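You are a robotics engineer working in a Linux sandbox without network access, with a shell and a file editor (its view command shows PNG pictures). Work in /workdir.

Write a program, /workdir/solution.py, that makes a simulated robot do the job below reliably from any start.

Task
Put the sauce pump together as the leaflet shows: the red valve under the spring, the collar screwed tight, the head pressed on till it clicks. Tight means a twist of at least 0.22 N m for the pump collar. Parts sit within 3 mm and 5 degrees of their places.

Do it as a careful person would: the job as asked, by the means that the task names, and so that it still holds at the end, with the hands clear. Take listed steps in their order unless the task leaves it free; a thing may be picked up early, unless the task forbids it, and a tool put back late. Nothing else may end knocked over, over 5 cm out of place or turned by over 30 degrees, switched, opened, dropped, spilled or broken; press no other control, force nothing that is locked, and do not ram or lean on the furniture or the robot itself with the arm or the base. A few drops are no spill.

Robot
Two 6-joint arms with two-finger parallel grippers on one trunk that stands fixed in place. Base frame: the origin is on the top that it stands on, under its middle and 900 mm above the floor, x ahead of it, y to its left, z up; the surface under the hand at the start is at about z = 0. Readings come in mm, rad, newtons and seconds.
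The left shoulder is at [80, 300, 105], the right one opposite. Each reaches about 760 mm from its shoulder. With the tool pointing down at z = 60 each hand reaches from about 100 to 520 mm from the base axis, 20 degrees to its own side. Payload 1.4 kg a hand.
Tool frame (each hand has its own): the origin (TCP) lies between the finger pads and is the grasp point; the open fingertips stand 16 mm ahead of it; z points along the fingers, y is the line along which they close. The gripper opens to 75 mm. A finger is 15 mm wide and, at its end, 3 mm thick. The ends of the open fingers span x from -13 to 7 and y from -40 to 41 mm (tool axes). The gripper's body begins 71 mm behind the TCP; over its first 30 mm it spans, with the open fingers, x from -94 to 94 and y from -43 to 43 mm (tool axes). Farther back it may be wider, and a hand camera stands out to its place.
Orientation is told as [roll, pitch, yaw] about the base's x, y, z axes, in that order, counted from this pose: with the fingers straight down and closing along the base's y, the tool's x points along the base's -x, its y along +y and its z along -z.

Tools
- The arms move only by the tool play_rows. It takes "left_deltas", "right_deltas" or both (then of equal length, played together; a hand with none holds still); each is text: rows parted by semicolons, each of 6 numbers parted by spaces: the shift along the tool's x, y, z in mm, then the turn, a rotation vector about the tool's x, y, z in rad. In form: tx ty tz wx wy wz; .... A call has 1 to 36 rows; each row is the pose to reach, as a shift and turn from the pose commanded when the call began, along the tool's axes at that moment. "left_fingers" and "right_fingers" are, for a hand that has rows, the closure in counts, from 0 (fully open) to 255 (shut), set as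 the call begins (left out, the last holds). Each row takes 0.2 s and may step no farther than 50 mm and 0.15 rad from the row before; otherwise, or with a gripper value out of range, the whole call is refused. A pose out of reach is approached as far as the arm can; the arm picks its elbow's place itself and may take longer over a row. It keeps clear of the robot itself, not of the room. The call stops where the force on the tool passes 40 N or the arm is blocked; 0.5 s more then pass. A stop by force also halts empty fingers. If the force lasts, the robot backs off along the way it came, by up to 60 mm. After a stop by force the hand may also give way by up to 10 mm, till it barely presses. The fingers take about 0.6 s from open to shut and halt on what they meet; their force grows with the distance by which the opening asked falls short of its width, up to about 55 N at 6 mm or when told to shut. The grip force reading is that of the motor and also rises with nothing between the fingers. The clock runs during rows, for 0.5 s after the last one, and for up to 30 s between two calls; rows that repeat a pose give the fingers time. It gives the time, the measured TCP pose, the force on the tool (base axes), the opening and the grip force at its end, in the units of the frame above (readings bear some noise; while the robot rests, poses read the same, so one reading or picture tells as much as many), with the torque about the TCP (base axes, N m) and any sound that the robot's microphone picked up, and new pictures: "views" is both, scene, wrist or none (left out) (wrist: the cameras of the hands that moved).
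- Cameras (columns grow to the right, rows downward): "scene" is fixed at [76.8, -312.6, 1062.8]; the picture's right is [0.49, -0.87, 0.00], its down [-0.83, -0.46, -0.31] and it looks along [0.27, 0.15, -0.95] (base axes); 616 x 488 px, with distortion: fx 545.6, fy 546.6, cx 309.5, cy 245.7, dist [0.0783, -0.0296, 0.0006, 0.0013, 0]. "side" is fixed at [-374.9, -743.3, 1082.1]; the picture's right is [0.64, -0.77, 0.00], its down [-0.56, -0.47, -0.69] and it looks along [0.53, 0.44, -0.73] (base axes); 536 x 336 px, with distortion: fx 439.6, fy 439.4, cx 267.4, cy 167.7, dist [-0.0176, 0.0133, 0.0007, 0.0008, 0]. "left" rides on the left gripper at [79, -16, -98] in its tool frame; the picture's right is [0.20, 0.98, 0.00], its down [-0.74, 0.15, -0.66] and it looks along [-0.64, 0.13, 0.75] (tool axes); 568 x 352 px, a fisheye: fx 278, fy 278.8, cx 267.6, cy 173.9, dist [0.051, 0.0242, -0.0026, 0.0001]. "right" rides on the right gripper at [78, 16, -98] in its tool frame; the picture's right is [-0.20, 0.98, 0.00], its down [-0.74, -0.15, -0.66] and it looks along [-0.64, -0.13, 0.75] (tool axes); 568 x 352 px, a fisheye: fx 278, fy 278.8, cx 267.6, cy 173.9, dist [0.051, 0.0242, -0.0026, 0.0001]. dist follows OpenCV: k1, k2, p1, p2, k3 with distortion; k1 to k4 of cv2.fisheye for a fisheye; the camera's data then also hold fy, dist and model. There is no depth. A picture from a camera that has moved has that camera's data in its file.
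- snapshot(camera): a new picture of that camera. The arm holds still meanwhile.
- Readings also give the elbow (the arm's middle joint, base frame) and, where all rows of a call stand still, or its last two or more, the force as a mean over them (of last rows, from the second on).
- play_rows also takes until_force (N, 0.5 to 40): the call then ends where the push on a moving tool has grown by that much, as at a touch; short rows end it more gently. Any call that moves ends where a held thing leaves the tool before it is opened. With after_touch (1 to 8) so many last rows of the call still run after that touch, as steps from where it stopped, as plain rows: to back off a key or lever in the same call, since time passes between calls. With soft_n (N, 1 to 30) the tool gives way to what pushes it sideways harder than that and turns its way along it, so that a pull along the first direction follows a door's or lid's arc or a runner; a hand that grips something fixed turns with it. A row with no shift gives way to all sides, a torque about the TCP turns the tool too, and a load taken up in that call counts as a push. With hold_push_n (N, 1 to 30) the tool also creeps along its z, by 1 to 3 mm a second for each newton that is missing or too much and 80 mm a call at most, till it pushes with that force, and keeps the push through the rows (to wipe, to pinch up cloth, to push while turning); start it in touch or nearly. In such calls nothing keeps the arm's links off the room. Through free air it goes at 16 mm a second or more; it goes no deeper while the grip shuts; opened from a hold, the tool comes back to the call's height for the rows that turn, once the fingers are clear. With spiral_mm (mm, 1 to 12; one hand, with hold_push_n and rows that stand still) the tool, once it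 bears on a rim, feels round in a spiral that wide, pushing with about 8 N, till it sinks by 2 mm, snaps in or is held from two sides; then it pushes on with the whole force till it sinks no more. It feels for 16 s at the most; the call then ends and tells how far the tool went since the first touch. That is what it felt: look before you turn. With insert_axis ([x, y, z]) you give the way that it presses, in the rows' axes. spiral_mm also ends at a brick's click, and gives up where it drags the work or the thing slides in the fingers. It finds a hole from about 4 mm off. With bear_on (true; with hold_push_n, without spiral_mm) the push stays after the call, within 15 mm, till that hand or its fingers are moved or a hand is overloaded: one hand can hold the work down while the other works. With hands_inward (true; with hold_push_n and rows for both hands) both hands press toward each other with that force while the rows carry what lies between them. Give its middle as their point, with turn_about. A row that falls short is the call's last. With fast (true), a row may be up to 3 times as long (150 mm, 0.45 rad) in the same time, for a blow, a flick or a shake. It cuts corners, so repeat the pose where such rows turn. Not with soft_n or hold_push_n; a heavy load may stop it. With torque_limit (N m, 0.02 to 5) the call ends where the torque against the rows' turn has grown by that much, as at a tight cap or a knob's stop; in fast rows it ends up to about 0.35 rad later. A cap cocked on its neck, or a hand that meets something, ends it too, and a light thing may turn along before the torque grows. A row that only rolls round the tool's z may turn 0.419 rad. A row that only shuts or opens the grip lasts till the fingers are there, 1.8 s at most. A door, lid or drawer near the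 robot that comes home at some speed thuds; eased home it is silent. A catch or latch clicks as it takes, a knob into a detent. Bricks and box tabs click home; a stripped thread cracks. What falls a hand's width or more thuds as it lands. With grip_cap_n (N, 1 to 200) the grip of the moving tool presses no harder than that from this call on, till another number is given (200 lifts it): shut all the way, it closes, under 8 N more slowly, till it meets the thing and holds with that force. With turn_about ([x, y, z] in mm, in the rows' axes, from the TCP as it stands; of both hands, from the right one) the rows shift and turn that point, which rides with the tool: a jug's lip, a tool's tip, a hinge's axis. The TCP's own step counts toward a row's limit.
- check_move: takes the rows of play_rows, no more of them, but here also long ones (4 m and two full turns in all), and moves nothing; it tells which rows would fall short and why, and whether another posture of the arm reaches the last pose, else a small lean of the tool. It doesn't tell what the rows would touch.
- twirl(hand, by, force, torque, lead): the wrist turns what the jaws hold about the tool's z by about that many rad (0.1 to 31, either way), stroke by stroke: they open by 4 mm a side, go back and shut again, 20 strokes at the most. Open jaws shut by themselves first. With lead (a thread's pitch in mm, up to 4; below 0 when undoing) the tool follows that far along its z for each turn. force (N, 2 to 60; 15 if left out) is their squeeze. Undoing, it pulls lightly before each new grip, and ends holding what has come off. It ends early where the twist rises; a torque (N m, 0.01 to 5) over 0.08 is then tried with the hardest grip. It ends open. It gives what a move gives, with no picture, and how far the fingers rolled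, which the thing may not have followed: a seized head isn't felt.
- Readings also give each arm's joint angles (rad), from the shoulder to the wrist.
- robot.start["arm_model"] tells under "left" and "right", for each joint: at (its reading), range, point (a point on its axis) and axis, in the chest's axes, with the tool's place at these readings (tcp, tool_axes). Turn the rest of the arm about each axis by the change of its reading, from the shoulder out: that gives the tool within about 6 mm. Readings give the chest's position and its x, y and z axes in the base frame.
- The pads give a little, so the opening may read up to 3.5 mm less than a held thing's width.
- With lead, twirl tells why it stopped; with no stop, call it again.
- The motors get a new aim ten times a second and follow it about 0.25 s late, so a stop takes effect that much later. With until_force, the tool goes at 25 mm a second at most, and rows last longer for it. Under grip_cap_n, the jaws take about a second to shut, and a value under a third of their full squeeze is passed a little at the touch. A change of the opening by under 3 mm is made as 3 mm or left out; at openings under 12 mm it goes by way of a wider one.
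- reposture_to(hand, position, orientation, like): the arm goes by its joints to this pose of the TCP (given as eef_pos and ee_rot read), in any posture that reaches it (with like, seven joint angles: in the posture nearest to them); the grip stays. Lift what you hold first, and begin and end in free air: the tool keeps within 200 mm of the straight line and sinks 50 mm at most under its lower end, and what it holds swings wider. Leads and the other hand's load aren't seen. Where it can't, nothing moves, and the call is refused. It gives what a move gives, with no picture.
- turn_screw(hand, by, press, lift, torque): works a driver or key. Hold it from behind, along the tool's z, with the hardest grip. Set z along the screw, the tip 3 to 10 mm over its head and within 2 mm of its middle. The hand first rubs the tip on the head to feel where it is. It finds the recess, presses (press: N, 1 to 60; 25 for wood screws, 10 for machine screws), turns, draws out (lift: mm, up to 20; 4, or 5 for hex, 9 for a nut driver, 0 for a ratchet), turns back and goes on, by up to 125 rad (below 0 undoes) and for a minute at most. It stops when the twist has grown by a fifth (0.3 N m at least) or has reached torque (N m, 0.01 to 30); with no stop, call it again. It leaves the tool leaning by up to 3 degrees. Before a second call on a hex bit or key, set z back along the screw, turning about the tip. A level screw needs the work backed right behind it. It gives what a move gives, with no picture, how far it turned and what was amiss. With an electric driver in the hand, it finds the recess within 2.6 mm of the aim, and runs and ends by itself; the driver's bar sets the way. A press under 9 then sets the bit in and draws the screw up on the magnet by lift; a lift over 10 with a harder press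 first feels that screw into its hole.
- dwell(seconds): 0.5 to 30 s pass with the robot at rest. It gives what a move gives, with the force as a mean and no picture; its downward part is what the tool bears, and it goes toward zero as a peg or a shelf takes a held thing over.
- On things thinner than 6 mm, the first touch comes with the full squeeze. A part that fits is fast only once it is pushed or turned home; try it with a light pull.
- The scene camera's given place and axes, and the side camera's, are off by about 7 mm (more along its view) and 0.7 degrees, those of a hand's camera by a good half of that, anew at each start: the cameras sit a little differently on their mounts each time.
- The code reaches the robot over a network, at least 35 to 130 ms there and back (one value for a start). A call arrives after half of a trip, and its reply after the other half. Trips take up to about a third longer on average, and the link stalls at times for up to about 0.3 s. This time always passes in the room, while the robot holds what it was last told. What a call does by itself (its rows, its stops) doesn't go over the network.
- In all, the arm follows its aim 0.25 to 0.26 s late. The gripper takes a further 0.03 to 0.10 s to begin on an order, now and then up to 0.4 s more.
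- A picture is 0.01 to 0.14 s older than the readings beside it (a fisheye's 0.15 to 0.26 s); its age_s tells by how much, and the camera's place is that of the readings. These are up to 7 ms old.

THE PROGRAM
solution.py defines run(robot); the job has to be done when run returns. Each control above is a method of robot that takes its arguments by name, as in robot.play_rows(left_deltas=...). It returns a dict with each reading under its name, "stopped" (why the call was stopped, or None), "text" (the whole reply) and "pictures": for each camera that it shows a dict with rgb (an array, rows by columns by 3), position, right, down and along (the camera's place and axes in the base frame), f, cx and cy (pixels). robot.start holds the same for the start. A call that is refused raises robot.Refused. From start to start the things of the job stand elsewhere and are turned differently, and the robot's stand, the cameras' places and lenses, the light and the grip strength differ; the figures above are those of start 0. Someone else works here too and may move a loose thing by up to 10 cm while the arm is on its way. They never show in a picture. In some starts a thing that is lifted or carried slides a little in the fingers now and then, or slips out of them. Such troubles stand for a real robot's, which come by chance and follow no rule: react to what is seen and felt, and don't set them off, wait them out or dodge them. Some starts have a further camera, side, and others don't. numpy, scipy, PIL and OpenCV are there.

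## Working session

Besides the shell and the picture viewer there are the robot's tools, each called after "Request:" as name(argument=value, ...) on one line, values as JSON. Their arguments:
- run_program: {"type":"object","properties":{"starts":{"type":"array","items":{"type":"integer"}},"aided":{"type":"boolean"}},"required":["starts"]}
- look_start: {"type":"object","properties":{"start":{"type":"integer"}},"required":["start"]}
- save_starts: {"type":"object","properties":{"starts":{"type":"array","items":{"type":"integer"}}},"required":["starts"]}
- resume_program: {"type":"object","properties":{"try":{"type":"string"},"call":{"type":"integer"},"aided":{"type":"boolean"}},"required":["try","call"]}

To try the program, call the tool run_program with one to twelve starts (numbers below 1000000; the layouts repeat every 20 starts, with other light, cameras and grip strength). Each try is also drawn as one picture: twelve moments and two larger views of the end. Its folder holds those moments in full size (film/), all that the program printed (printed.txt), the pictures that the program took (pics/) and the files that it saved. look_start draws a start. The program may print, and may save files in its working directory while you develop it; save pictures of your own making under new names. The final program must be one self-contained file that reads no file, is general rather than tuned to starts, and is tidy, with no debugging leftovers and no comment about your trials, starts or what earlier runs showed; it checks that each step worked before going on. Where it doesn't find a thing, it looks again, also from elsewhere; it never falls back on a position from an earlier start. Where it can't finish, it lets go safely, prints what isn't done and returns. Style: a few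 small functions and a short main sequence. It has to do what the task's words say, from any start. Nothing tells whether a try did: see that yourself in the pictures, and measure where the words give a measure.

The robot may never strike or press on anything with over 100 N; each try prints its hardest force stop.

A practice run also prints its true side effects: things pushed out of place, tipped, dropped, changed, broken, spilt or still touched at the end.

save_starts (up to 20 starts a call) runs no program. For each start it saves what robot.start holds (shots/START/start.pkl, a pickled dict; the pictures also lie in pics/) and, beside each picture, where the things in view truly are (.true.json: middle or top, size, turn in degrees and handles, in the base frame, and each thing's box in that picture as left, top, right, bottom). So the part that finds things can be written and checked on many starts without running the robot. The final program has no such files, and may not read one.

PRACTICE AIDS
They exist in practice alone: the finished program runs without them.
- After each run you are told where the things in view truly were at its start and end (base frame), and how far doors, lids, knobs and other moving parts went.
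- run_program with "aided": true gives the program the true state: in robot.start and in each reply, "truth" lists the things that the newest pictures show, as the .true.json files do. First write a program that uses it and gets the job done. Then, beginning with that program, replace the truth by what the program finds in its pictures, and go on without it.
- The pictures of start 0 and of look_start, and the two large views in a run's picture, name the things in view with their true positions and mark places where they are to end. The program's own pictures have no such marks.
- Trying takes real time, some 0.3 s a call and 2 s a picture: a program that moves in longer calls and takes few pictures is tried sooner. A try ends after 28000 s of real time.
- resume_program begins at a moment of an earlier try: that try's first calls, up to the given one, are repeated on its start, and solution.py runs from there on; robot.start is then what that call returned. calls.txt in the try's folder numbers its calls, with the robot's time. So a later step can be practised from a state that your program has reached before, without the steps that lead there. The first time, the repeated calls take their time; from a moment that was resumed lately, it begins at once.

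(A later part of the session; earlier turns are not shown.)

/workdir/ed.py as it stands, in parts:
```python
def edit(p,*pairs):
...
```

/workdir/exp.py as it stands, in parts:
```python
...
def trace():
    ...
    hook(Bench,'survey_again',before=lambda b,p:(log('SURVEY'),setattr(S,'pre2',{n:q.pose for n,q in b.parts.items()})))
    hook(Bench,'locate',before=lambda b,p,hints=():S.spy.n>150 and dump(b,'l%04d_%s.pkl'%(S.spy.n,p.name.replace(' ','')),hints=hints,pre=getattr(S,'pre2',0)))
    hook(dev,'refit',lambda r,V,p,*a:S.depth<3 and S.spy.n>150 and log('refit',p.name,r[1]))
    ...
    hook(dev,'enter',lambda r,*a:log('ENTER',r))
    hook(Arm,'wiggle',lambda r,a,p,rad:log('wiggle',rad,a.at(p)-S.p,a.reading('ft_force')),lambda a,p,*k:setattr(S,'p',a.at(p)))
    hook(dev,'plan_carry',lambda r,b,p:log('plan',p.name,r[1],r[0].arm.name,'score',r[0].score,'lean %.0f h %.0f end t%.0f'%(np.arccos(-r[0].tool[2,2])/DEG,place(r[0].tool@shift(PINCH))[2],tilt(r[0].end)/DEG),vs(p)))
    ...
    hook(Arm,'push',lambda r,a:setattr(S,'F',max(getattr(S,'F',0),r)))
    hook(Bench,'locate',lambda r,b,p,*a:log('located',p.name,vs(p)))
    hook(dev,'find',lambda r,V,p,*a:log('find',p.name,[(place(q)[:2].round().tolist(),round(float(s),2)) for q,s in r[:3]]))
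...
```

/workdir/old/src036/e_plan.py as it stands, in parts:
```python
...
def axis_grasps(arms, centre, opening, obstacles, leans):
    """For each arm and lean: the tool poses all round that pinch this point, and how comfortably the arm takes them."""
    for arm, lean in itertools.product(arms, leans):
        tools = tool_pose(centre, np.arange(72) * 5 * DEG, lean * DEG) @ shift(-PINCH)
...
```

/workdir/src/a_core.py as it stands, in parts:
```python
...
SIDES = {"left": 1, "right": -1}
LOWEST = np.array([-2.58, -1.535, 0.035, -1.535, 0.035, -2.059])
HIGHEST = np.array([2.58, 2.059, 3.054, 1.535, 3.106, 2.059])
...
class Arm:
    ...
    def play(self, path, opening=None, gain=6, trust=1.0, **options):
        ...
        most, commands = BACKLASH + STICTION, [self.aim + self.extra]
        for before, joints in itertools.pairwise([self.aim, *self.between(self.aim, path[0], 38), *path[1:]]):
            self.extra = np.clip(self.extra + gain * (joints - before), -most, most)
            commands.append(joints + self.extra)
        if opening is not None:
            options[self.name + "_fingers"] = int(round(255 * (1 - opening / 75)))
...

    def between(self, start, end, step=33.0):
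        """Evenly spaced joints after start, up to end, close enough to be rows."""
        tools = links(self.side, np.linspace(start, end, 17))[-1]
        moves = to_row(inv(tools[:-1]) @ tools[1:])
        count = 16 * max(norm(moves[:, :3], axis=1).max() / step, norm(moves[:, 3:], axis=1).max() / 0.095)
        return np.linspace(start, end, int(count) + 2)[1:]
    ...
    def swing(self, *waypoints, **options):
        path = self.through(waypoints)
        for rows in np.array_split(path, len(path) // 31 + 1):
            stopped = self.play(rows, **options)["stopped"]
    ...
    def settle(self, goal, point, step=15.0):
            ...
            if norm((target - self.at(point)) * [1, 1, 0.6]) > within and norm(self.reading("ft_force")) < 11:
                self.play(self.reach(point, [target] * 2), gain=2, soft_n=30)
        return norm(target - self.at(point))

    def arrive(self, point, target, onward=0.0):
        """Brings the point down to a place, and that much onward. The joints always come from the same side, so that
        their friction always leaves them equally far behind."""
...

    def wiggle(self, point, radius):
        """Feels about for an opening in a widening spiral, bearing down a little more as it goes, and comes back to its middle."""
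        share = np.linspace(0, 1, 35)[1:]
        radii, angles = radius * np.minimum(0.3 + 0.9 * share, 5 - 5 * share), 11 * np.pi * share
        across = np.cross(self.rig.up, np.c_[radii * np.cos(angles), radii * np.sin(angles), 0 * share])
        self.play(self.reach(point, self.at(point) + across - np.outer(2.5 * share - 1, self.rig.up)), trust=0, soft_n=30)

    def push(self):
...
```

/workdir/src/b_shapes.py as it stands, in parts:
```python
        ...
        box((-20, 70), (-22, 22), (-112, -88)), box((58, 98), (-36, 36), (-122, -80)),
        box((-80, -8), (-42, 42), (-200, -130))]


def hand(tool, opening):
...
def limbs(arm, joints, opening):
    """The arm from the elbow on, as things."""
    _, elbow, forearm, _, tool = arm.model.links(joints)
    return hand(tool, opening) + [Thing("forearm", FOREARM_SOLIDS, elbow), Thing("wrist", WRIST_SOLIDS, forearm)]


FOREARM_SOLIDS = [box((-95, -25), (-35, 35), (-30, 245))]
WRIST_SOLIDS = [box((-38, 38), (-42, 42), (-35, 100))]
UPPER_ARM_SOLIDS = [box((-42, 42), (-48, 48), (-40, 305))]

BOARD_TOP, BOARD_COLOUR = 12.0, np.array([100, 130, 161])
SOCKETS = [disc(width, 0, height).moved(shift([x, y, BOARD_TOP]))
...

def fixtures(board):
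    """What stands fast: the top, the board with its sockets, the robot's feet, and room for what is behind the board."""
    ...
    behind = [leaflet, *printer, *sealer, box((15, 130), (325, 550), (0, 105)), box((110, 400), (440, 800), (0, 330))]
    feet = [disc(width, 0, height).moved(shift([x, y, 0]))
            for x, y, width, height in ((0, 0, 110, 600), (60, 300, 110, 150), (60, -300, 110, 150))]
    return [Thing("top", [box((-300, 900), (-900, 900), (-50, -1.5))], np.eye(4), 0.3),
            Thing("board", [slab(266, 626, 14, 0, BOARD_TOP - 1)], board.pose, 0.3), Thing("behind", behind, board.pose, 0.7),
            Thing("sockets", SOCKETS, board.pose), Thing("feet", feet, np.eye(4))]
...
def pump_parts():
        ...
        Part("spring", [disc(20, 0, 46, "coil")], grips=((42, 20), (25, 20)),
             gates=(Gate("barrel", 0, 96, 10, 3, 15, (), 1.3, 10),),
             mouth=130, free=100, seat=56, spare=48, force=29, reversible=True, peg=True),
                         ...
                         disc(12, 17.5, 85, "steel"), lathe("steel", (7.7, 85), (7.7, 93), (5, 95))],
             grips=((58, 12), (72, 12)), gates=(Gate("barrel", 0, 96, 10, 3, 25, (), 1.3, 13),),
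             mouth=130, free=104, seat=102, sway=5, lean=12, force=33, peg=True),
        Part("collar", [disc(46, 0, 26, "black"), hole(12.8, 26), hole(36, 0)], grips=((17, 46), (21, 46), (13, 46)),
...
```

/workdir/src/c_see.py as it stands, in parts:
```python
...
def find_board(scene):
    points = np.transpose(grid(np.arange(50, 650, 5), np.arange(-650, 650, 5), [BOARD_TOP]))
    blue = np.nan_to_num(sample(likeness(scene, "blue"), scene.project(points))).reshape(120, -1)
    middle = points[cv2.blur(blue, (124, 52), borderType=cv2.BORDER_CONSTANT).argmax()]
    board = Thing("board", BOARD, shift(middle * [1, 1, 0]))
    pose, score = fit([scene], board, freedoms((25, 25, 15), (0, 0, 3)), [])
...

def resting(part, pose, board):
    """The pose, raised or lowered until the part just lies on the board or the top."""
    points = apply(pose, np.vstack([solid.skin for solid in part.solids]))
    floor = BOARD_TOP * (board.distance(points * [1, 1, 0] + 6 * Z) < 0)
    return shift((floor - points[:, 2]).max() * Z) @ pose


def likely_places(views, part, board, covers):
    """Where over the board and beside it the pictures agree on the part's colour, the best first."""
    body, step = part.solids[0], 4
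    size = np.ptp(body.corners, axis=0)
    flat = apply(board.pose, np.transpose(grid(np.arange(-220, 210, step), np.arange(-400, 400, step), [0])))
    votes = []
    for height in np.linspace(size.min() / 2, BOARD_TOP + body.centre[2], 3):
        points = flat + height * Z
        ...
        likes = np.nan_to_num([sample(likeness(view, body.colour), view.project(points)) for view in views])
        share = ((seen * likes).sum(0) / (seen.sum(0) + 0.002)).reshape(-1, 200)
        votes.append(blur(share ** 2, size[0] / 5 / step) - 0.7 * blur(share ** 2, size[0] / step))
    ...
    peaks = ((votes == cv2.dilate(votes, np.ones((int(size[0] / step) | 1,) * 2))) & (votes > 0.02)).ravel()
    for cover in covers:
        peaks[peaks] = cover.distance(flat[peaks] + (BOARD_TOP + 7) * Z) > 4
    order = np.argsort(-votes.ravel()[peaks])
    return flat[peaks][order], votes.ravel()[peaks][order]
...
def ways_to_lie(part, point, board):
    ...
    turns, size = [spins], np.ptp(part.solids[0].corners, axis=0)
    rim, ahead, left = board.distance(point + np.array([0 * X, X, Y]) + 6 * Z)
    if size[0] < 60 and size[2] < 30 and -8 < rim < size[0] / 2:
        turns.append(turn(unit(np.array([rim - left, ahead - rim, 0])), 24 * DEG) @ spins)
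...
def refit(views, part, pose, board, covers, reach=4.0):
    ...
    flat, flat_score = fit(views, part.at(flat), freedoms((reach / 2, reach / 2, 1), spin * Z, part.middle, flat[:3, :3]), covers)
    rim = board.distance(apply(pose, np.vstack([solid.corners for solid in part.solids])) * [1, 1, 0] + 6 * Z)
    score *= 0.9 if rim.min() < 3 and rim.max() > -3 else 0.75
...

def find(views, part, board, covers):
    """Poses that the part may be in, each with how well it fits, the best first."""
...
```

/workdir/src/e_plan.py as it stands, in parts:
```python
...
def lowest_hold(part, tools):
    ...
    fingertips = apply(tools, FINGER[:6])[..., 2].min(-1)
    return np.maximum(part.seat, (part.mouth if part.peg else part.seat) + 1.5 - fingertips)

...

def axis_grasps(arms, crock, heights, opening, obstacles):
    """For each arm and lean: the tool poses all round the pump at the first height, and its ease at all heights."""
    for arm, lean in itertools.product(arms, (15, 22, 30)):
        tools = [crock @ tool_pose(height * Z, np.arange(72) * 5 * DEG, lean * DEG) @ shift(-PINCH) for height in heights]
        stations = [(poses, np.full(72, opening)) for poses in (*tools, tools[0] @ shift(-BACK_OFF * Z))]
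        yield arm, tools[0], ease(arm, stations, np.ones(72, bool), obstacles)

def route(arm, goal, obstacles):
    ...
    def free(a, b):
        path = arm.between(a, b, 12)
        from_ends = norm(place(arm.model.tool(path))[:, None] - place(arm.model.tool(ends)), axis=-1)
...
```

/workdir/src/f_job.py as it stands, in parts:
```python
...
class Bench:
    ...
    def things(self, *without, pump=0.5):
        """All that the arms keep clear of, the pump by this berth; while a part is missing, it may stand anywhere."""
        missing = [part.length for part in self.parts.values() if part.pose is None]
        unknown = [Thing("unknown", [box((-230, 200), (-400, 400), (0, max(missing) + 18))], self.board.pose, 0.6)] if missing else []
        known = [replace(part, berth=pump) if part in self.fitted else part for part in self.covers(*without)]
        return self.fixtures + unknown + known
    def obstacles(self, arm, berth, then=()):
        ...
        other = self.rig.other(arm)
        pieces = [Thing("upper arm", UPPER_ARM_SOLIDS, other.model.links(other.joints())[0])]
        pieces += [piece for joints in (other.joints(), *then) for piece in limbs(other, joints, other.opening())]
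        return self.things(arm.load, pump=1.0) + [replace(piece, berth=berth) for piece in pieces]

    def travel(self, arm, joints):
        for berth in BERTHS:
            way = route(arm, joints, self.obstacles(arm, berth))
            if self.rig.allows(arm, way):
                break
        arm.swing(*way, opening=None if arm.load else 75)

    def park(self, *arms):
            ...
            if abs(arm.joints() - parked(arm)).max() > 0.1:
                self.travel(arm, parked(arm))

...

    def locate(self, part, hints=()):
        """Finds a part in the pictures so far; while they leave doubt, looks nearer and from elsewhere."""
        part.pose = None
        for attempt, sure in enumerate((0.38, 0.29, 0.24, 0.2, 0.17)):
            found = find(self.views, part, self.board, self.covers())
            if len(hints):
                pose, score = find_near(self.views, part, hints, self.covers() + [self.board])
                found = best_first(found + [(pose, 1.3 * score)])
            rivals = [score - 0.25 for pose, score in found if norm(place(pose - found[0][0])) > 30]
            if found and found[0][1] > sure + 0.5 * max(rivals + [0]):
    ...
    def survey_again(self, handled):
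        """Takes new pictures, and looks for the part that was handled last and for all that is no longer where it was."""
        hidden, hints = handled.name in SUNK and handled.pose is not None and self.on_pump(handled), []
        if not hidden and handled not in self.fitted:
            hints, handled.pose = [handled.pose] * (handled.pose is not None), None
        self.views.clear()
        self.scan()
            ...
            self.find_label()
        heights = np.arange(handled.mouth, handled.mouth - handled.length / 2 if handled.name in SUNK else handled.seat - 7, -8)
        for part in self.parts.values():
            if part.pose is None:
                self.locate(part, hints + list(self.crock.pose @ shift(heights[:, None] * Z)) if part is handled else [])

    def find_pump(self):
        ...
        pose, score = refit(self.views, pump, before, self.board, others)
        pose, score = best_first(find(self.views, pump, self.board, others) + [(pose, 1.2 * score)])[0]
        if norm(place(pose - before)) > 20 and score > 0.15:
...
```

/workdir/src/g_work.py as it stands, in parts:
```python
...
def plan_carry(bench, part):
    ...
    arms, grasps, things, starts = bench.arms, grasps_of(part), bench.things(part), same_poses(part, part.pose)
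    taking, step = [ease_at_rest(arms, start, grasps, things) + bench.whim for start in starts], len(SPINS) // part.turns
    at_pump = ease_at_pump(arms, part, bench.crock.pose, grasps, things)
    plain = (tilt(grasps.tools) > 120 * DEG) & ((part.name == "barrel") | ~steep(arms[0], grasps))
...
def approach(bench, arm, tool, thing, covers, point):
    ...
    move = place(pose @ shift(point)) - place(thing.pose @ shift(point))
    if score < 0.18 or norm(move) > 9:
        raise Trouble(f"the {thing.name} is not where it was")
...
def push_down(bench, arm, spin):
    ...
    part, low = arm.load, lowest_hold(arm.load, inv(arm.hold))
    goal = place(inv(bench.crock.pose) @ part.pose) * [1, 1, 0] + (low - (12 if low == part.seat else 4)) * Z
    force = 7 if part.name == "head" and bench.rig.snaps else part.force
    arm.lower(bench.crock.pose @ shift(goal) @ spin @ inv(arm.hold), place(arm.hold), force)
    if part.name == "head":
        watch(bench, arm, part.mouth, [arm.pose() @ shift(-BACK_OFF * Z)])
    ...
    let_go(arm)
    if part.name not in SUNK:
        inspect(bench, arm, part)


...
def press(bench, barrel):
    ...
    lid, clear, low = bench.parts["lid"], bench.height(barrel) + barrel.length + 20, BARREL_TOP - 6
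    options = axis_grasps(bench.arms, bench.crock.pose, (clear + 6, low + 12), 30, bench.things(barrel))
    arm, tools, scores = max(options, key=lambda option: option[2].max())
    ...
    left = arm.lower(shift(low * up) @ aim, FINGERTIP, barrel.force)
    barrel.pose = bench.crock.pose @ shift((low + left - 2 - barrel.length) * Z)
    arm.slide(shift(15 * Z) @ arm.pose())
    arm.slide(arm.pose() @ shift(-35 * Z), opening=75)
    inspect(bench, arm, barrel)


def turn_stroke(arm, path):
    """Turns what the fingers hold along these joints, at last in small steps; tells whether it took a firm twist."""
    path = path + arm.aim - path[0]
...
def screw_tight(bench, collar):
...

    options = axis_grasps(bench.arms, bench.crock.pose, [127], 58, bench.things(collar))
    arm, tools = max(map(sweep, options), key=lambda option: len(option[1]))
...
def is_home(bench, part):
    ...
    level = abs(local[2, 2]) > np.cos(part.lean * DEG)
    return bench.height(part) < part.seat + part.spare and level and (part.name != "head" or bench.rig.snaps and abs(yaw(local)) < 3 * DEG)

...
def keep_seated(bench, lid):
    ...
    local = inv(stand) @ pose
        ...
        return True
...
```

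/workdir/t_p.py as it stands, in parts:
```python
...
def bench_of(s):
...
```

View /workdir/runs/046_start165/s0762_app.jpg

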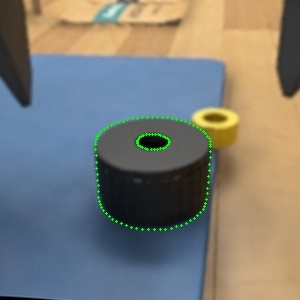

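```bash
cd /workdir; cat > p1.py <<'E'
from ed import *
edit('src/a_core.py',
('LOWEST = np.array([-2.58, -1.535, 0.035, -1.535, 0.035, -2.059])','LOWEST = np.array([-2.58, -1.535, 0.6, -1.535, 0.035, -2.059])  # a straighter elbow is too unsteady'),
('''        for before, joints in itertools.pairwise([self.aim, *self.between(self.aim, path[0], 38), *path[1:]]):
            self.extra = np.clip(self.extra + gain * (joints - before), -most, most)
            commands.append(joints + self.extra)
''','''        for before, joints in itertools.pairwise([self.aim, *path]):
            self.extra = np.clip(self.extra + gain * (joints - before), -most, most)
            commands.extend(self.between(commands[-1], joints + self.extra, 1.15))
'''),
('''    def between(self, start, end, step=33.0):
        """Evenly spaced joints after start, up to end, close enough to be rows."""''','''    def between(self, start, end, stride=1.0):
        """Evenly spaced joints after start, up to end; with a stride of about 1 they can be rows."""'''),
('''max(norm(moves[:, :3], axis=1).max() / step, norm(moves[:, 3:], axis=1).max() / 0.095)''','''max(norm(moves[:, :3], axis=1).max() / 33, norm(moves[:, 3:], axis=1).max() / 0.095) / stride'''),
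('len(path) // 31 + 1','len(path) // 25 + 1'),
('''                self.play(self.reach(point, [target] * 2), gain=2, soft_n=30)
        return norm(target - self.at(point))
''','''                self.play(self.reach(point, [target] * 2), gain=2, soft_n=30)
        if norm(target - self.at(point)) > 4 and norm(self.reading("ft_force")) < 11:
            self.slide(goal, step)
        return norm(target - self.at(point))
'''),
('''    def wiggle(self, point, radius):
        """Feels about for an opening in a widening spiral, bearing down a little more as it goes, and comes back to its middle."""
''','''    def wiggle(self, point, radius, force=0.0):
        """Goes round in a widening spiral, bearing down more as it goes, and comes back to its middle."""
'''),
('''        self.play(self.reach(point, self.at(point) + across - np.outer(2.5 * share - 1, self.rig.up)), trust=0, soft_n=30)
''','''        path = self.reach(point, self.at(point) + across - np.outer(2.5 * share - 1, self.rig.up))
        wound = np.outer(force * np.minimum(3 * share, 1), COMPLIANCE * (self.slopes(point) @ self.rig.up))
        self.play(path - wound, trust=0, soft_n=30)
        if force:
            self.ease_off()
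'''))
edit('src/b_shapes.py',
('''    """The arm from the elbow on, as things."""
    _, elbow, forearm, _, tool = arm.model.links(joints)
    return hand(tool, opening) + [Thing("forearm", FOREARM_SOLIDS, elbow), Thing("wrist", WRIST_SOLIDS, forearm)]


FOREARM_SOLIDS = [box((-95, -25), (-35, 35), (-30, 245))]
WRIST_SOLIDS = [box((-38, 38), (-42, 42), (-35, 100))]
UPPER_ARM_SOLIDS = [box((-42, 42), (-48, 48), (-40, 305))]

''','''    """The hand and the arm's links, as things."""
    frames = arm.model.links(joints)
    return hand(frames[-1], opening) + [Thing("link", [link], frame) for link, frame in zip(LINKS, frames)]


'''),
('''        box((-80, -8), (-42, 42), (-200, -130))]
''','''        box((-80, -8), (-42, 42), (-200, -130))]
LINKS = [box((-48, 48), (-50, 50), (150, 305)), box((-95, -22), (-38, 38), (-30, 245)), box((-38, 38), (-42, 42), (-35, 100))]
'''),
('Gate("barrel", 0, 96, 10, 3, 15, (), 1.3, 10)','Gate("barrel", 0, 96, 10, 5.5, 15, (), 1.3, 11)'),
('Gate("barrel", 0, 96, 10, 3, 25, (), 1.3, 13)','Gate("barrel", 0, 96, 10, 5, 25, (), 1.3, 14)'),
('seat=102, sway=5','seat=102, spare=4, sway=5'))
edit('src/e_plan.py',('+ 1.5 - fingertips','+ 1.7 - fingertips'),
('arm.between(a, b, 12)','arm.between(a, b, 0.4)'),
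('''def axis_grasps(arms, crock, heights, opening, obstacles):''','''def axis_grasps(arms, crock, leans, heights, opening, obstacles):'''),
('itertools.product(arms, (15, 22, 30))','itertools.product(arms, leans)'),
('np.ones(72, bool), obstacles)','np.ones(72, bool), obstacles) - lean / 5'))
edit('src/c_see.py',
('''def resting(part, pose, board):
    """The pose, raised or lowered until the part just lies on the board or the top."""
    points = apply(pose, np.vstack([solid.skin for solid in part.solids]))
    floor = BOARD_TOP * (board.distance(points * [1, 1, 0] + 6 * Z) < 0)
    return shift((floor - points[:, 2]).max() * Z) @ pose


def likely_places(views, part, board, covers):
    """Where over the board and beside it the pictures agree on the part's colour, the best first."""
    body, step = part.solids[0], 4
    size = np.ptp(body.corners, axis=0)
    flat = apply(board.pose, np.transpose(grid(np.arange(-220, 210, step), np.arange(-400, 400, step), [0])))
    votes = []
''','''def past_rim(board, points):
    """How far beyond the board's rim the points are, seen from above."""
    return board.solids[0].distance(apply(inv(board.pose), points) * [1, 1, 0] + 6 * Z, 30)


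def resting(part, pose, board):
    """The pose, raised or lowered until the part just lies on the board or beside it."""
    points, up = apply(pose, np.vstack([solid.skin for solid in part.solids])), board.pose[:3, 2]
    return shift((BOARD_TOP * (past_rim(board, points) < 0) - (points - place(board.pose)) @ up).max() * up) @ pose


def likely_places(views, part, board, margin, covers):
    """Where over the board, or within a margin of it, the pictures agree on the part's colour; the best first."""
    body, step, votes = part.solids[0], 4, []
    size = np.ptp(body.corners, axis=0)
    xs, ys = (np.arange(-half, half, step) for half in board.solids[0].corners.max(0)[:2] + margin)
    flat = apply(board.pose, np.transpose(grid(xs, ys, [0])))
'''),
('.reshape(-1, 200)','.reshape(-1, len(ys))'),
('''    for cover in covers:
        peaks[peaks] = cover.distance(flat[peaks] + (BOARD_TOP + 7) * Z) > 4
''','''    for cover in covers + [Thing("behind", BEHIND, board.pose @ shift(-8 * X))]:
        peaks[peaks] = cover.distance(flat[peaks] + (BOARD_TOP + 7) * Z) > 4
'''),
('board.distance(point + np.array([0 * X, X, Y]) + 6 * Z)','past_rim(board, point + np.array([0 * X, X, Y]))'),
('-8 < rim < size[0] / 2','-5.9 < rim < size[0] / 2'),
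('board.distance(apply(pose, np.vstack([solid.corners for solid in part.solids])) * [1, 1, 0] + 6 * Z)','past_rim(board, apply(pose, np.vstack([solid.corners for solid in part.solids])))'),
('def find(views, part, board, covers):','def find(views, part, board, margin, covers):'),
('likely_places(views, part, board, covers)\n    loose','likely_places(views, part, board, margin, covers)\n    loose'))
cut('src/b_shapes.py','def fixtures(board):','    feet = [','''BEHIND = [Solid([(x, y, z) for x, z in ((190, 0), (360, 270), (420, 270), (420, 0)) for y in (0, 490)]),  # the leaflet
          box((175, 260), (-150, -45), (0, 28)), box((224, 400), (-165, -25), (0, 102)),  # the printer
          box((97, 400), (-545, -345), (0, 58)), box((240, 400), (-620, -245), (0, 230)),  # the sealer
          box((15, 130), (325, 550), (0, 105)), box((110, 400), (440, 800), (0, 330))]  # jars and the grinder


def fixtures(board):
    """What stands fast: the top, the board with its sockets, the robot's feet, and room for what is behind the board."""
''')
edit('src/b_shapes.py',('Thing("behind", behind,','Thing("behind", BEHIND,'),('BOARD_TOP])\n\n\nBEHIND','BOARD_TOP])\nBEHIND'))
edit('src/f_job.py',
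('''        missing = [part.length for part in self.parts.values() if part.pose is None]
        unknown = [Thing("unknown", [box((-230, 200), (-400, 400), (0, max(missing) + 18))], self.board.pose, 0.6)] if missing else []
''','''        missing, unknown = [part for part in self.parts.values() if part.pose is None], []
        if missing:
            height = max(part.length for part in missing) + 18
            unknown.append(Thing("unknown", [box((-230, 200), (-400, 400), (0, height))], self.board.pose, 0.6))
        if missing and self.fitted:
            height = max(part.mouth + part.length for part in missing)
            unknown.append(Thing("unknown", [slab(120, 120, 20, 100, height)], self.crock.pose, 0.6))
'''),
('''        pieces = [Thing("upper arm", UPPER_ARM_SOLIDS, other.model.links(other.joints())[0])]
        pieces += [piece''','''        pieces = [piece'''),
('''    def travel(self, arm, joints):
        for berth in BERTHS:
            way = route(arm, joints, self.obstacles(arm, berth))
            if self.rig.allows(arm, way):
                break
''','''    def travel(self, arm, joints, anyhow=False):
        if np.isnan(joints).any():
            raise NoWay(f"a place is out of the {arm.name} arm's reach")
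        for berth in BERTHS:
            way = route(arm, joints, self.obstacles(arm, berth))
            if self.rig.allows(arm, way) or anyhow and berth == BERTHS[-1]:
                break
        else:
            raise NoWay(f"the {arm.name} arm would come too near the robot")
'''),
('self.travel(arm, parked(arm))','self.travel(arm, parked(arm), anyhow=True)'),
('''    def locate(self, part, hints=()):
        """Finds a part in the pictures so far; while they leave doubt, looks nearer and from elsewhere."""
        part.pose = None
''','''    def locate(self, part, hints=(), dropped=False):
        """Finds a part in the pictures so far; while they leave doubt, looks nearer, farther afield and from elsewhere."""
        part.pose = None
'''),
('''            found = find(self.views, part, self.board, self.covers())
            if len(hints):
                pose, score = find_near(self.views, part, hints, self.covers() + [self.board])
                found = best_first(found + [(pose, 1.3 * score)])
''','''            found = find(self.views, part, self.board, 90 if attempt < 3 else 220, self.covers())
            if dropped:
                deck = self.crock.pose @ shift(((105 if self.fitted else 100) - BOARD_TOP) * Z)
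                found += find(self.views, part, Thing("deck", [slab(114, 114, 10, 0, BOARD_TOP)], deck), 0, self.covers())
            if len(hints):
                pose, score = find_near(self.views, part, hints, self.covers() + [self.board])
                found.append((pose, 1.3 * score))
            found = best_first(found)
'''),
('''        hidden, hints = handled.name in SUNK and handled.pose is not None and self.on_pump(handled), []
        if not hidden and handled not in self.fitted:
            hints, handled.pose = [handled.pose] * (handled.pose is not None), None
''','''        hints = []
        if handled.pose is not None and handled not in self.fitted and not (handled.name in SUNK and self.on_pump(handled)):
            hints, handled.pose = [handled.pose], None
'''),
('''        heights = np.arange(handled.mouth, handled.mouth - handled.length / 2 if handled.name in SUNK else handled.seat - 7, -8)
        for part in self.parts.values():
            if part.pose is None:
                self.locate(part, hints + list(self.crock.pose @ shift(heights[:, None] * Z)) if part is handled else [])
''','''        if hints and norm(place(hints[0] - self.crock.pose)[:2]) < 25:
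            lowest = handled.mouth - handled.length / 2 if handled.name in SUNK else handled.seat - 7
            hints.extend(self.crock.pose @ shift(np.arange(handled.mouth, lowest, -8)[:, None] * Z))
        for part in self.parts.values():
            if part.pose is None:
                self.locate(part, hints * (part is handled), dropped=part is handled)
'''),
('find(self.views, pump, self.board, others)','find(self.views, pump, self.board, 90, others)'))
edit('src/g_work.py',
('''    taking, step = [ease_at_rest(arms, start, grasps, things) + bench.whim for start in starts], len(SPINS) // part.turns
''','''    sunk = shift(np.clip(place(resting(part, part.pose, bench.board) - part.pose), -6, 0))
    taking, step = [ease_at_rest(arms, sunk @ start, grasps, things) + bench.whim for start in starts], len(SPINS) // part.turns
'''),
('if score < 0.18 or norm(move) > 9','if score < 0.15 or norm(move) > 9'),
('''    goal = place(inv(bench.crock.pose) @ part.pose) * [1, 1, 0] + (low - (12 if low == part.seat else 4)) * Z
    force = 7 if part.name == "head" and bench.rig.snaps else part.force
    arm.lower(bench.crock.pose @ shift(goal) @ spin @ inv(arm.hold), place(arm.hold), force)
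''','''    beyond, force = 12 if low == part.seat else 4, 7 if part.name == "head" and bench.rig.snaps else part.force
    goal = place(inv(bench.crock.pose) @ part.pose) * [1, 1, 0] + (low - beyond) * Z
    for last in (False, False, True):
        left = arm.lower(bench.crock.pose @ shift(goal) @ spin @ inv(arm.hold), place(arm.hold), force)
        if left < beyond + 5 or last or not part.peg:
            break
        arm.wiggle(place(arm.hold), 2.5, force / 2)
'''),
('''    if part.name not in SUNK:
        inspect(bench, arm, part)
''','''    if part.name in SUNK:
        part.pose = bench.crock.pose @ shift(bench.height(part) * Z)
    else:
        inspect(bench, arm, part)
'''),
('axis_grasps(bench.arms, bench.crock.pose, (clear','axis_grasps(bench.arms, bench.crock.pose, (15, 22, 30, 40, 50), (clear'),
('axis_grasps(bench.arms, bench.crock.pose, [127]','axis_grasps(bench.arms, bench.crock.pose, (15, 22, 30), [127]'),
('''    barrel.pose = bench.crock.pose @ shift((low + left - 2 - barrel.length) * Z)
    arm.slide(shift(15 * Z) @ arm.pose())
    arm.slide(arm.pose() @ shift(-35 * Z), opening=75)
''','''    arm.slide(shift(15 * Z) @ arm.pose())
    arm.slide(arm.pose() @ shift(-35 * Z), opening=75)
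    if left < 2.5:
        barrel.pose = None
        raise Trouble("there is no barrel in the lid")
    barrel.pose = bench.crock.pose @ shift((low + left - 2 - barrel.length) * Z)
'''),
('''    if local[2, 3] < lid.seat + lid.spare and tilt(local) < lid.lean * DEG:
''','''    if local[2, 3] + 57 * tilt(local) < lid.seat + 6.8:
'''),
('''    return bench.height(part) < part.seat + part.spare and level and (''','''    return -5 < bench.height(part) - part.seat < part.spare and level and ('''))
E
PYTHONPATH=. python p1.py; sed -i 's/find(V,b.parts\[n\],b.board,b.covers())/find(V,b.parts[n],b.board,90,b.covers())/' t_p.py; sed -i 's/find(b.views,p,b.board,b.covers())/find(b.views,p,b.board,90,b.covers())/' t_l.py
sed -i "s/hook(Bench,'locate',before=lambda b,p,hints=():/hook(Bench,'locate',before=lambda b,p,hints=(),**k:/; s/hook(Bench,'locate',lambda r,b,p,\*a:/hook(Bench,'locate',lambda r,b,p,*a,**k:/; s/hook(Arm,'wiggle',lambda r,a,p,rad:log('wiggle',rad,/hook(Arm,'wiggle',lambda r,a,p,*rad:log('wiggle',rad,/" exp.py
mkdir -p v/oldposes; mv v/poses*.pkl v/oldposes/; time python t_p.py "range(20,40)"
```

```text
21 lid r18/25; bar l13/45; val l14/35; spr l13/45; plu r18/25; col r17/45; fir r16/25; sec r15/55; hea r18/35 
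20 lid r17/25; bar r15/25; val l14/35; spr r14/35; plu r17/35; col r17/45; fir r15/35; sec r17/35; hea r38/15>0>l16/45 (14s) ['head(0.20) 44mm 0deg']
22 lid l18/25; bar l15/25; val l15/25; spr r15/25; plu r18/25; col r17/45; fir r16/25; sec l29/115>90>r16/55 (22s); hea r18/35 
23 lid r18/25; bar r15/35; val l14/35; spr r23/65>90>l13/55; plu r18/25; col l17/45; fir r15/35; sec r18/35; hea r39/15>0>r18/35 (14s) 
24 lid r18/25; bar r25/105>90>l13/55 (14s); val r15/25; spr r15/25; plu r18/35; col r17/45; fir r15/35; sec r17/35; hea r16/35 ['barrel(0.31) 10mm 1deg']
26 lid r18/25; bar r16/25; val r15/25; spr r15/25; plu r18/25; col r17/45; fir r16/25; sec r17/25; hea r18/35 
25 lid r18/25; bar r15/25; val r13/45; spr r15/25; plu r18/25; col r17/45; fir r15/35; sec r17/35; hea r30/65>30>r17/35 (15s) 
27 lid l18/25; bar l16/25; val l14/35; spr FAIL t90; plu r18/35; col r17/45; fir l12/45; sec r17/35; hea r39/15>0>l18/35 (15s) ['spring(0.46) 191mm 90deg']
28 lid r18/25; bar FAIL t90 (13s); val r14/45; spr r15/25; plu r18/25; col r17/45; fir r36/25>0>r16/25 (23s); sec r27/75>90>r16/55 (21s); hea r17/35 
30 lid r18/25; bar r21/115>90>l13/55 (14s); val r14/35; spr r15/25; plu r18/35; col r17/45; fir r15/25; sec l16/45; hea r16/45 
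29 lid l18/25; bar l35/75>0>r16/25 (15s); val l14/35; spr r14/25; plu r18/25; col r17/45; fir r16/25; sec r31/65>30>r18/25 (24s); hea r39/25>0>r17/35 (20s) 
31 lid l18/25; bar r16/25; val l14/35; spr r26/75>90>r12/55; plu r18/25; col l17/45; fir r16/25; sec r18/25; hea r39/15>0>r18/35 (16s) 
32 lid l16/35; bar l12/45; val l14/35; spr r22/75>90>l12/55; plu l15/45; col l16/45; fir l14/45; sec r15/25; hea r38/15>0>l16/45 (16s) 
34 lid r18/25; bar r14/35; val r10/15; spr r15/25; plu r18/25; col r17/45; fir r15/35; sec r26/105>90>r16/55 (19s); hea r17/35 
33 lid l17/15; bar l16/25; val l15/25; spr l15/25; plu r18/25; col r17/45; fir l16/25; sec l-96/85>90>l17/55 (23s); hea r16/35 
36 lid r18/25; bar r24/105>90>r13/55 (11s); val r14/35; spr r15/25; plu r18/25; col r17/45; fir r33/25>0>r16/25 (21s); sec r18/25; hea r18/35 ['head(0.34) 11mm 3deg']
35 lid l18/25; bar l15/25; val l15/25; spr r15/25; plu r18/35; col l17/45; fir r15/35; sec r31/65>30>l17/35 (19s); hea r38/25>0>r18/35 (16s) 
37 lid l15/25; bar l14/25; val l15/25; spr r14/35; plu l18/35; col l17/45; fir r15/35; sec r17/35; hea r18/35 
38 lid l18/25; bar l15/25; val l15/25; spr l15/25; plu l18/25; col l17/45; fir r15/35; sec l18/25; hea r39/25>0>l17/35 (18s) 
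39 lid l18/25; bar l16/25; val l15/25; spr r15/25; plu l18/25; col l17/45; fir l15/25; sec l17/25; hea r15/45 
real	8m39.030s
user	16m43.499s
sys	0m1.815s
```

```bash
cd /workdir; cat > t_x2.py <<'E'
from t_p import *
for s,n in((20,'head'),(27,'spring'),(24,'barrel'),(36,'head'),(28,'barrel')):
    V,st=load(s);V=pick(V,s);board=Thing('board',BOARD,st['board']);P,sc=pickle.load(open('v/poses%d.pkl'%s,'rb'));Po,so=pickle.load(open('v/oldposes/poses%d.pkl'%s,'rb'));parts=pump_parts()
    for k in ['plunger']+ORDER[:ORDER.index(n)]: parts[k].pose=P[k]
    cov=[p for p in parts.values() if p.pose is not None];t=tru(st,n);pl,vo=likely_places(V,parts[n],board,90,cov)
    print(s,n,'true',t['centre'],t['tilt'],'board frame',place(inv(board.pose)@shift(t['centre'])).round(),'old',place(Po[n]).round(),round(so[n],2),'new',place(P[n]).round(),round(sc[n],2),'places',pl[:4,:2].round().tolist(),vo[:4])
E
python t_x2.py
```

```text
20 head true [181.0, -395.0, 24.0] 0 board frame [-102. -226.   24.] old [ 196. -417.   12.] 0.21 new [ 197. -418.   13.] 0.2 places [[203.0, -421.0], [457.0, 70.0], [468.0, -18.0]] [0.23 0.08 0.02]
27 spring true [473.0, -107.0, 35.0] 0 board frame [ 125. -126.   35.] old [ 474. -108.   12.] 0.42 new [ 593. -277.    9.] 0.46 places [[476.0, -109.0], [408.0, -109.0], [228.0, 15.0], [564.0, -253.0]] [0.66 0.42 0.37 0.26]
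24 barrel true [499.0, 118.0, 33.0] 63 board frame [176. 249.  33.] old [446. 116.   7.] 0.31 new [447. 116.   7.] 0.31 places [[463.0, 120.0], [429.0, -296.0], [279.0, -142.0], [327.0, -166.0]] [0.55 0.24 0.23 0.21]
36 head true [480.0, -500.0, 17.0] 18 board frame [ 155. -271.   17.] old [ 452. -496.   11.] 0.34 new [ 453. -496.   12.] 0.34 places [[461.0, -501.0]] [0.66]
28 barrel true [515.0, -235.0, 16.0] 88 board frame [180. -15.  16.] old [ 470. -216.   17.] 0.45 new [ 470. -216.   17.] 0.45 places [[479.0, -220.0], [522.0, 52.0], [518.0, -140.0], [522.0, 8.0]] [0.66 0.55 0.54 0.54]
```

```bash
cd /workdir && wc -l src/*.py && cat solution.py && cat dev.py && cp -r src old/src047pre
```

```text
   478 src/a_core.py
   253 src/b_shapes.py
   293 src/c_see.py
   107 src/d_calib.py
   193 src/e_plan.py
   242 src/f_job.py
   400 src/g_work.py
    22 src/h_main.py
  1988 total
import sys;sys.path.insert(0,'/workdir')
from exp import *
def unseat(b):
    lid=b.parts['lid'];rng=np.random.default_rng(int(abs(b.crock.pose[0,3])*1000));a=rng.uniform(0,7);d=rng.uniform(4,11)*np.array([np.cos(a),np.sin(a),0]);y=rng.choice([0,4])*DEG
    if b.parts['collar'] in b.fitted: lid.grips=((31,46),(27,46));dev.grasps_of.cache_clear()
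    def ins(b,arm,spin):
        goal=shift(d)@b.crock.pose@turn(Z,y)@shift(103*Z)@spin@inv(arm.hold);arm.slide(goal);arm.lower(shift(-9*Z)@goal,PINCH,5)
    keep=dev.insert,dev.push_down;dev.insert,dev.push_down=ins,lambda b,arm,s:dev.let_go(arm)
    try: dev.push_again(b,lid)
    finally: dev.insert,dev.push_down=keep
    b.move_pump(shift(d+3*Z));b.seat(b.fitted);b.rig.look('scene');log('UNSEATED LID',d,y/DEG,rel(lid))
def run(robot):
    b=Bench(Spy(robot));trace();S.until=2100;S.most=4
    try:
        b.survey()
        for p in list(b.parts.values())[1:]: dev.mount(b,p)
        log('DONE t %.0f'%S.spy.t);verdict(b)
        if S.spy.t<1850: unseat(b);dev.persist(b,dev.keep_seated,b.parts['lid'])
        b.park(*b.arms)
    except BaseException: oops()
    verdict(b)
# development helpers: loads src modules into one namespace
os_=__import__("os");os_.environ.update(OMP_NUM_THREADS="1",OPENBLAS_NUM_THREADS="1")
import glob,pickle,os,sys,time
import numpy as np
np.set_printoptions(precision=2,suppress=True,linewidth=170)
for _f in sorted(glob.glob('/workdir/src/*.py')):
    exec(compile(open(_f).read(),_f,'exec'),globals())
cv2.setNumThreads(0)
from mont import mont
import __main__
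class Fake:
    class Refused(Exception): pass
    def __init__(s,start): s.start=start
    def snapshot(s,camera): return s.next
def replay(L,pick=lambda r:True):
    f=Fake(L[0]);rig=Rig(f);V=[]
    for r in L[1:]:
        if 'left_eef_pos' in r:
            rig.reply=r
            for a in rig.arms.values(): a.update()
        for k in r.get('pictures',{}):
            if k!='side' and pick(r): f.next=r;v=rig.look(k);v.tag=r.get('tag');v.truth=r.get('truth');V.append(v)
    return rig,V
def rectify(v,centre,half=(30,30),k=7,up=Z):
    centre=np.array(centre,float);d=centre-place(v.pose);r=unit(np.cross(d,up))
    a,b=np.meshgrid(np.arange(-half[0]*k,half[0]*k)/k,-np.arange(-half[1]*k,half[1]*k)/k)
    px=v.project(centre+a[...,None]*r+b[...,None]*up).astype(np.float32)
    im=cv2.remap(v.picture['rgb'][:,:,::-1],px,None,cv2.INTER_CUBIC)
    for i in range(-half[0]//5*5,half[0]+1,5):
        for j in range(-half[1]//5*5,half[1]+1,5):
            cv2.circle(im,((i+half[0])*k,(half[1]-j)*k),2 if i==0 or j==0 else 1,(0,255,0),-1)
    cv2.putText(im,'el%.0f d%.0f z%.0f'%(np.degrees(np.arcsin(-unit(d)[2])),norm(d),centre[2]),(2,12),0,.45,(255,255,255));return im
```

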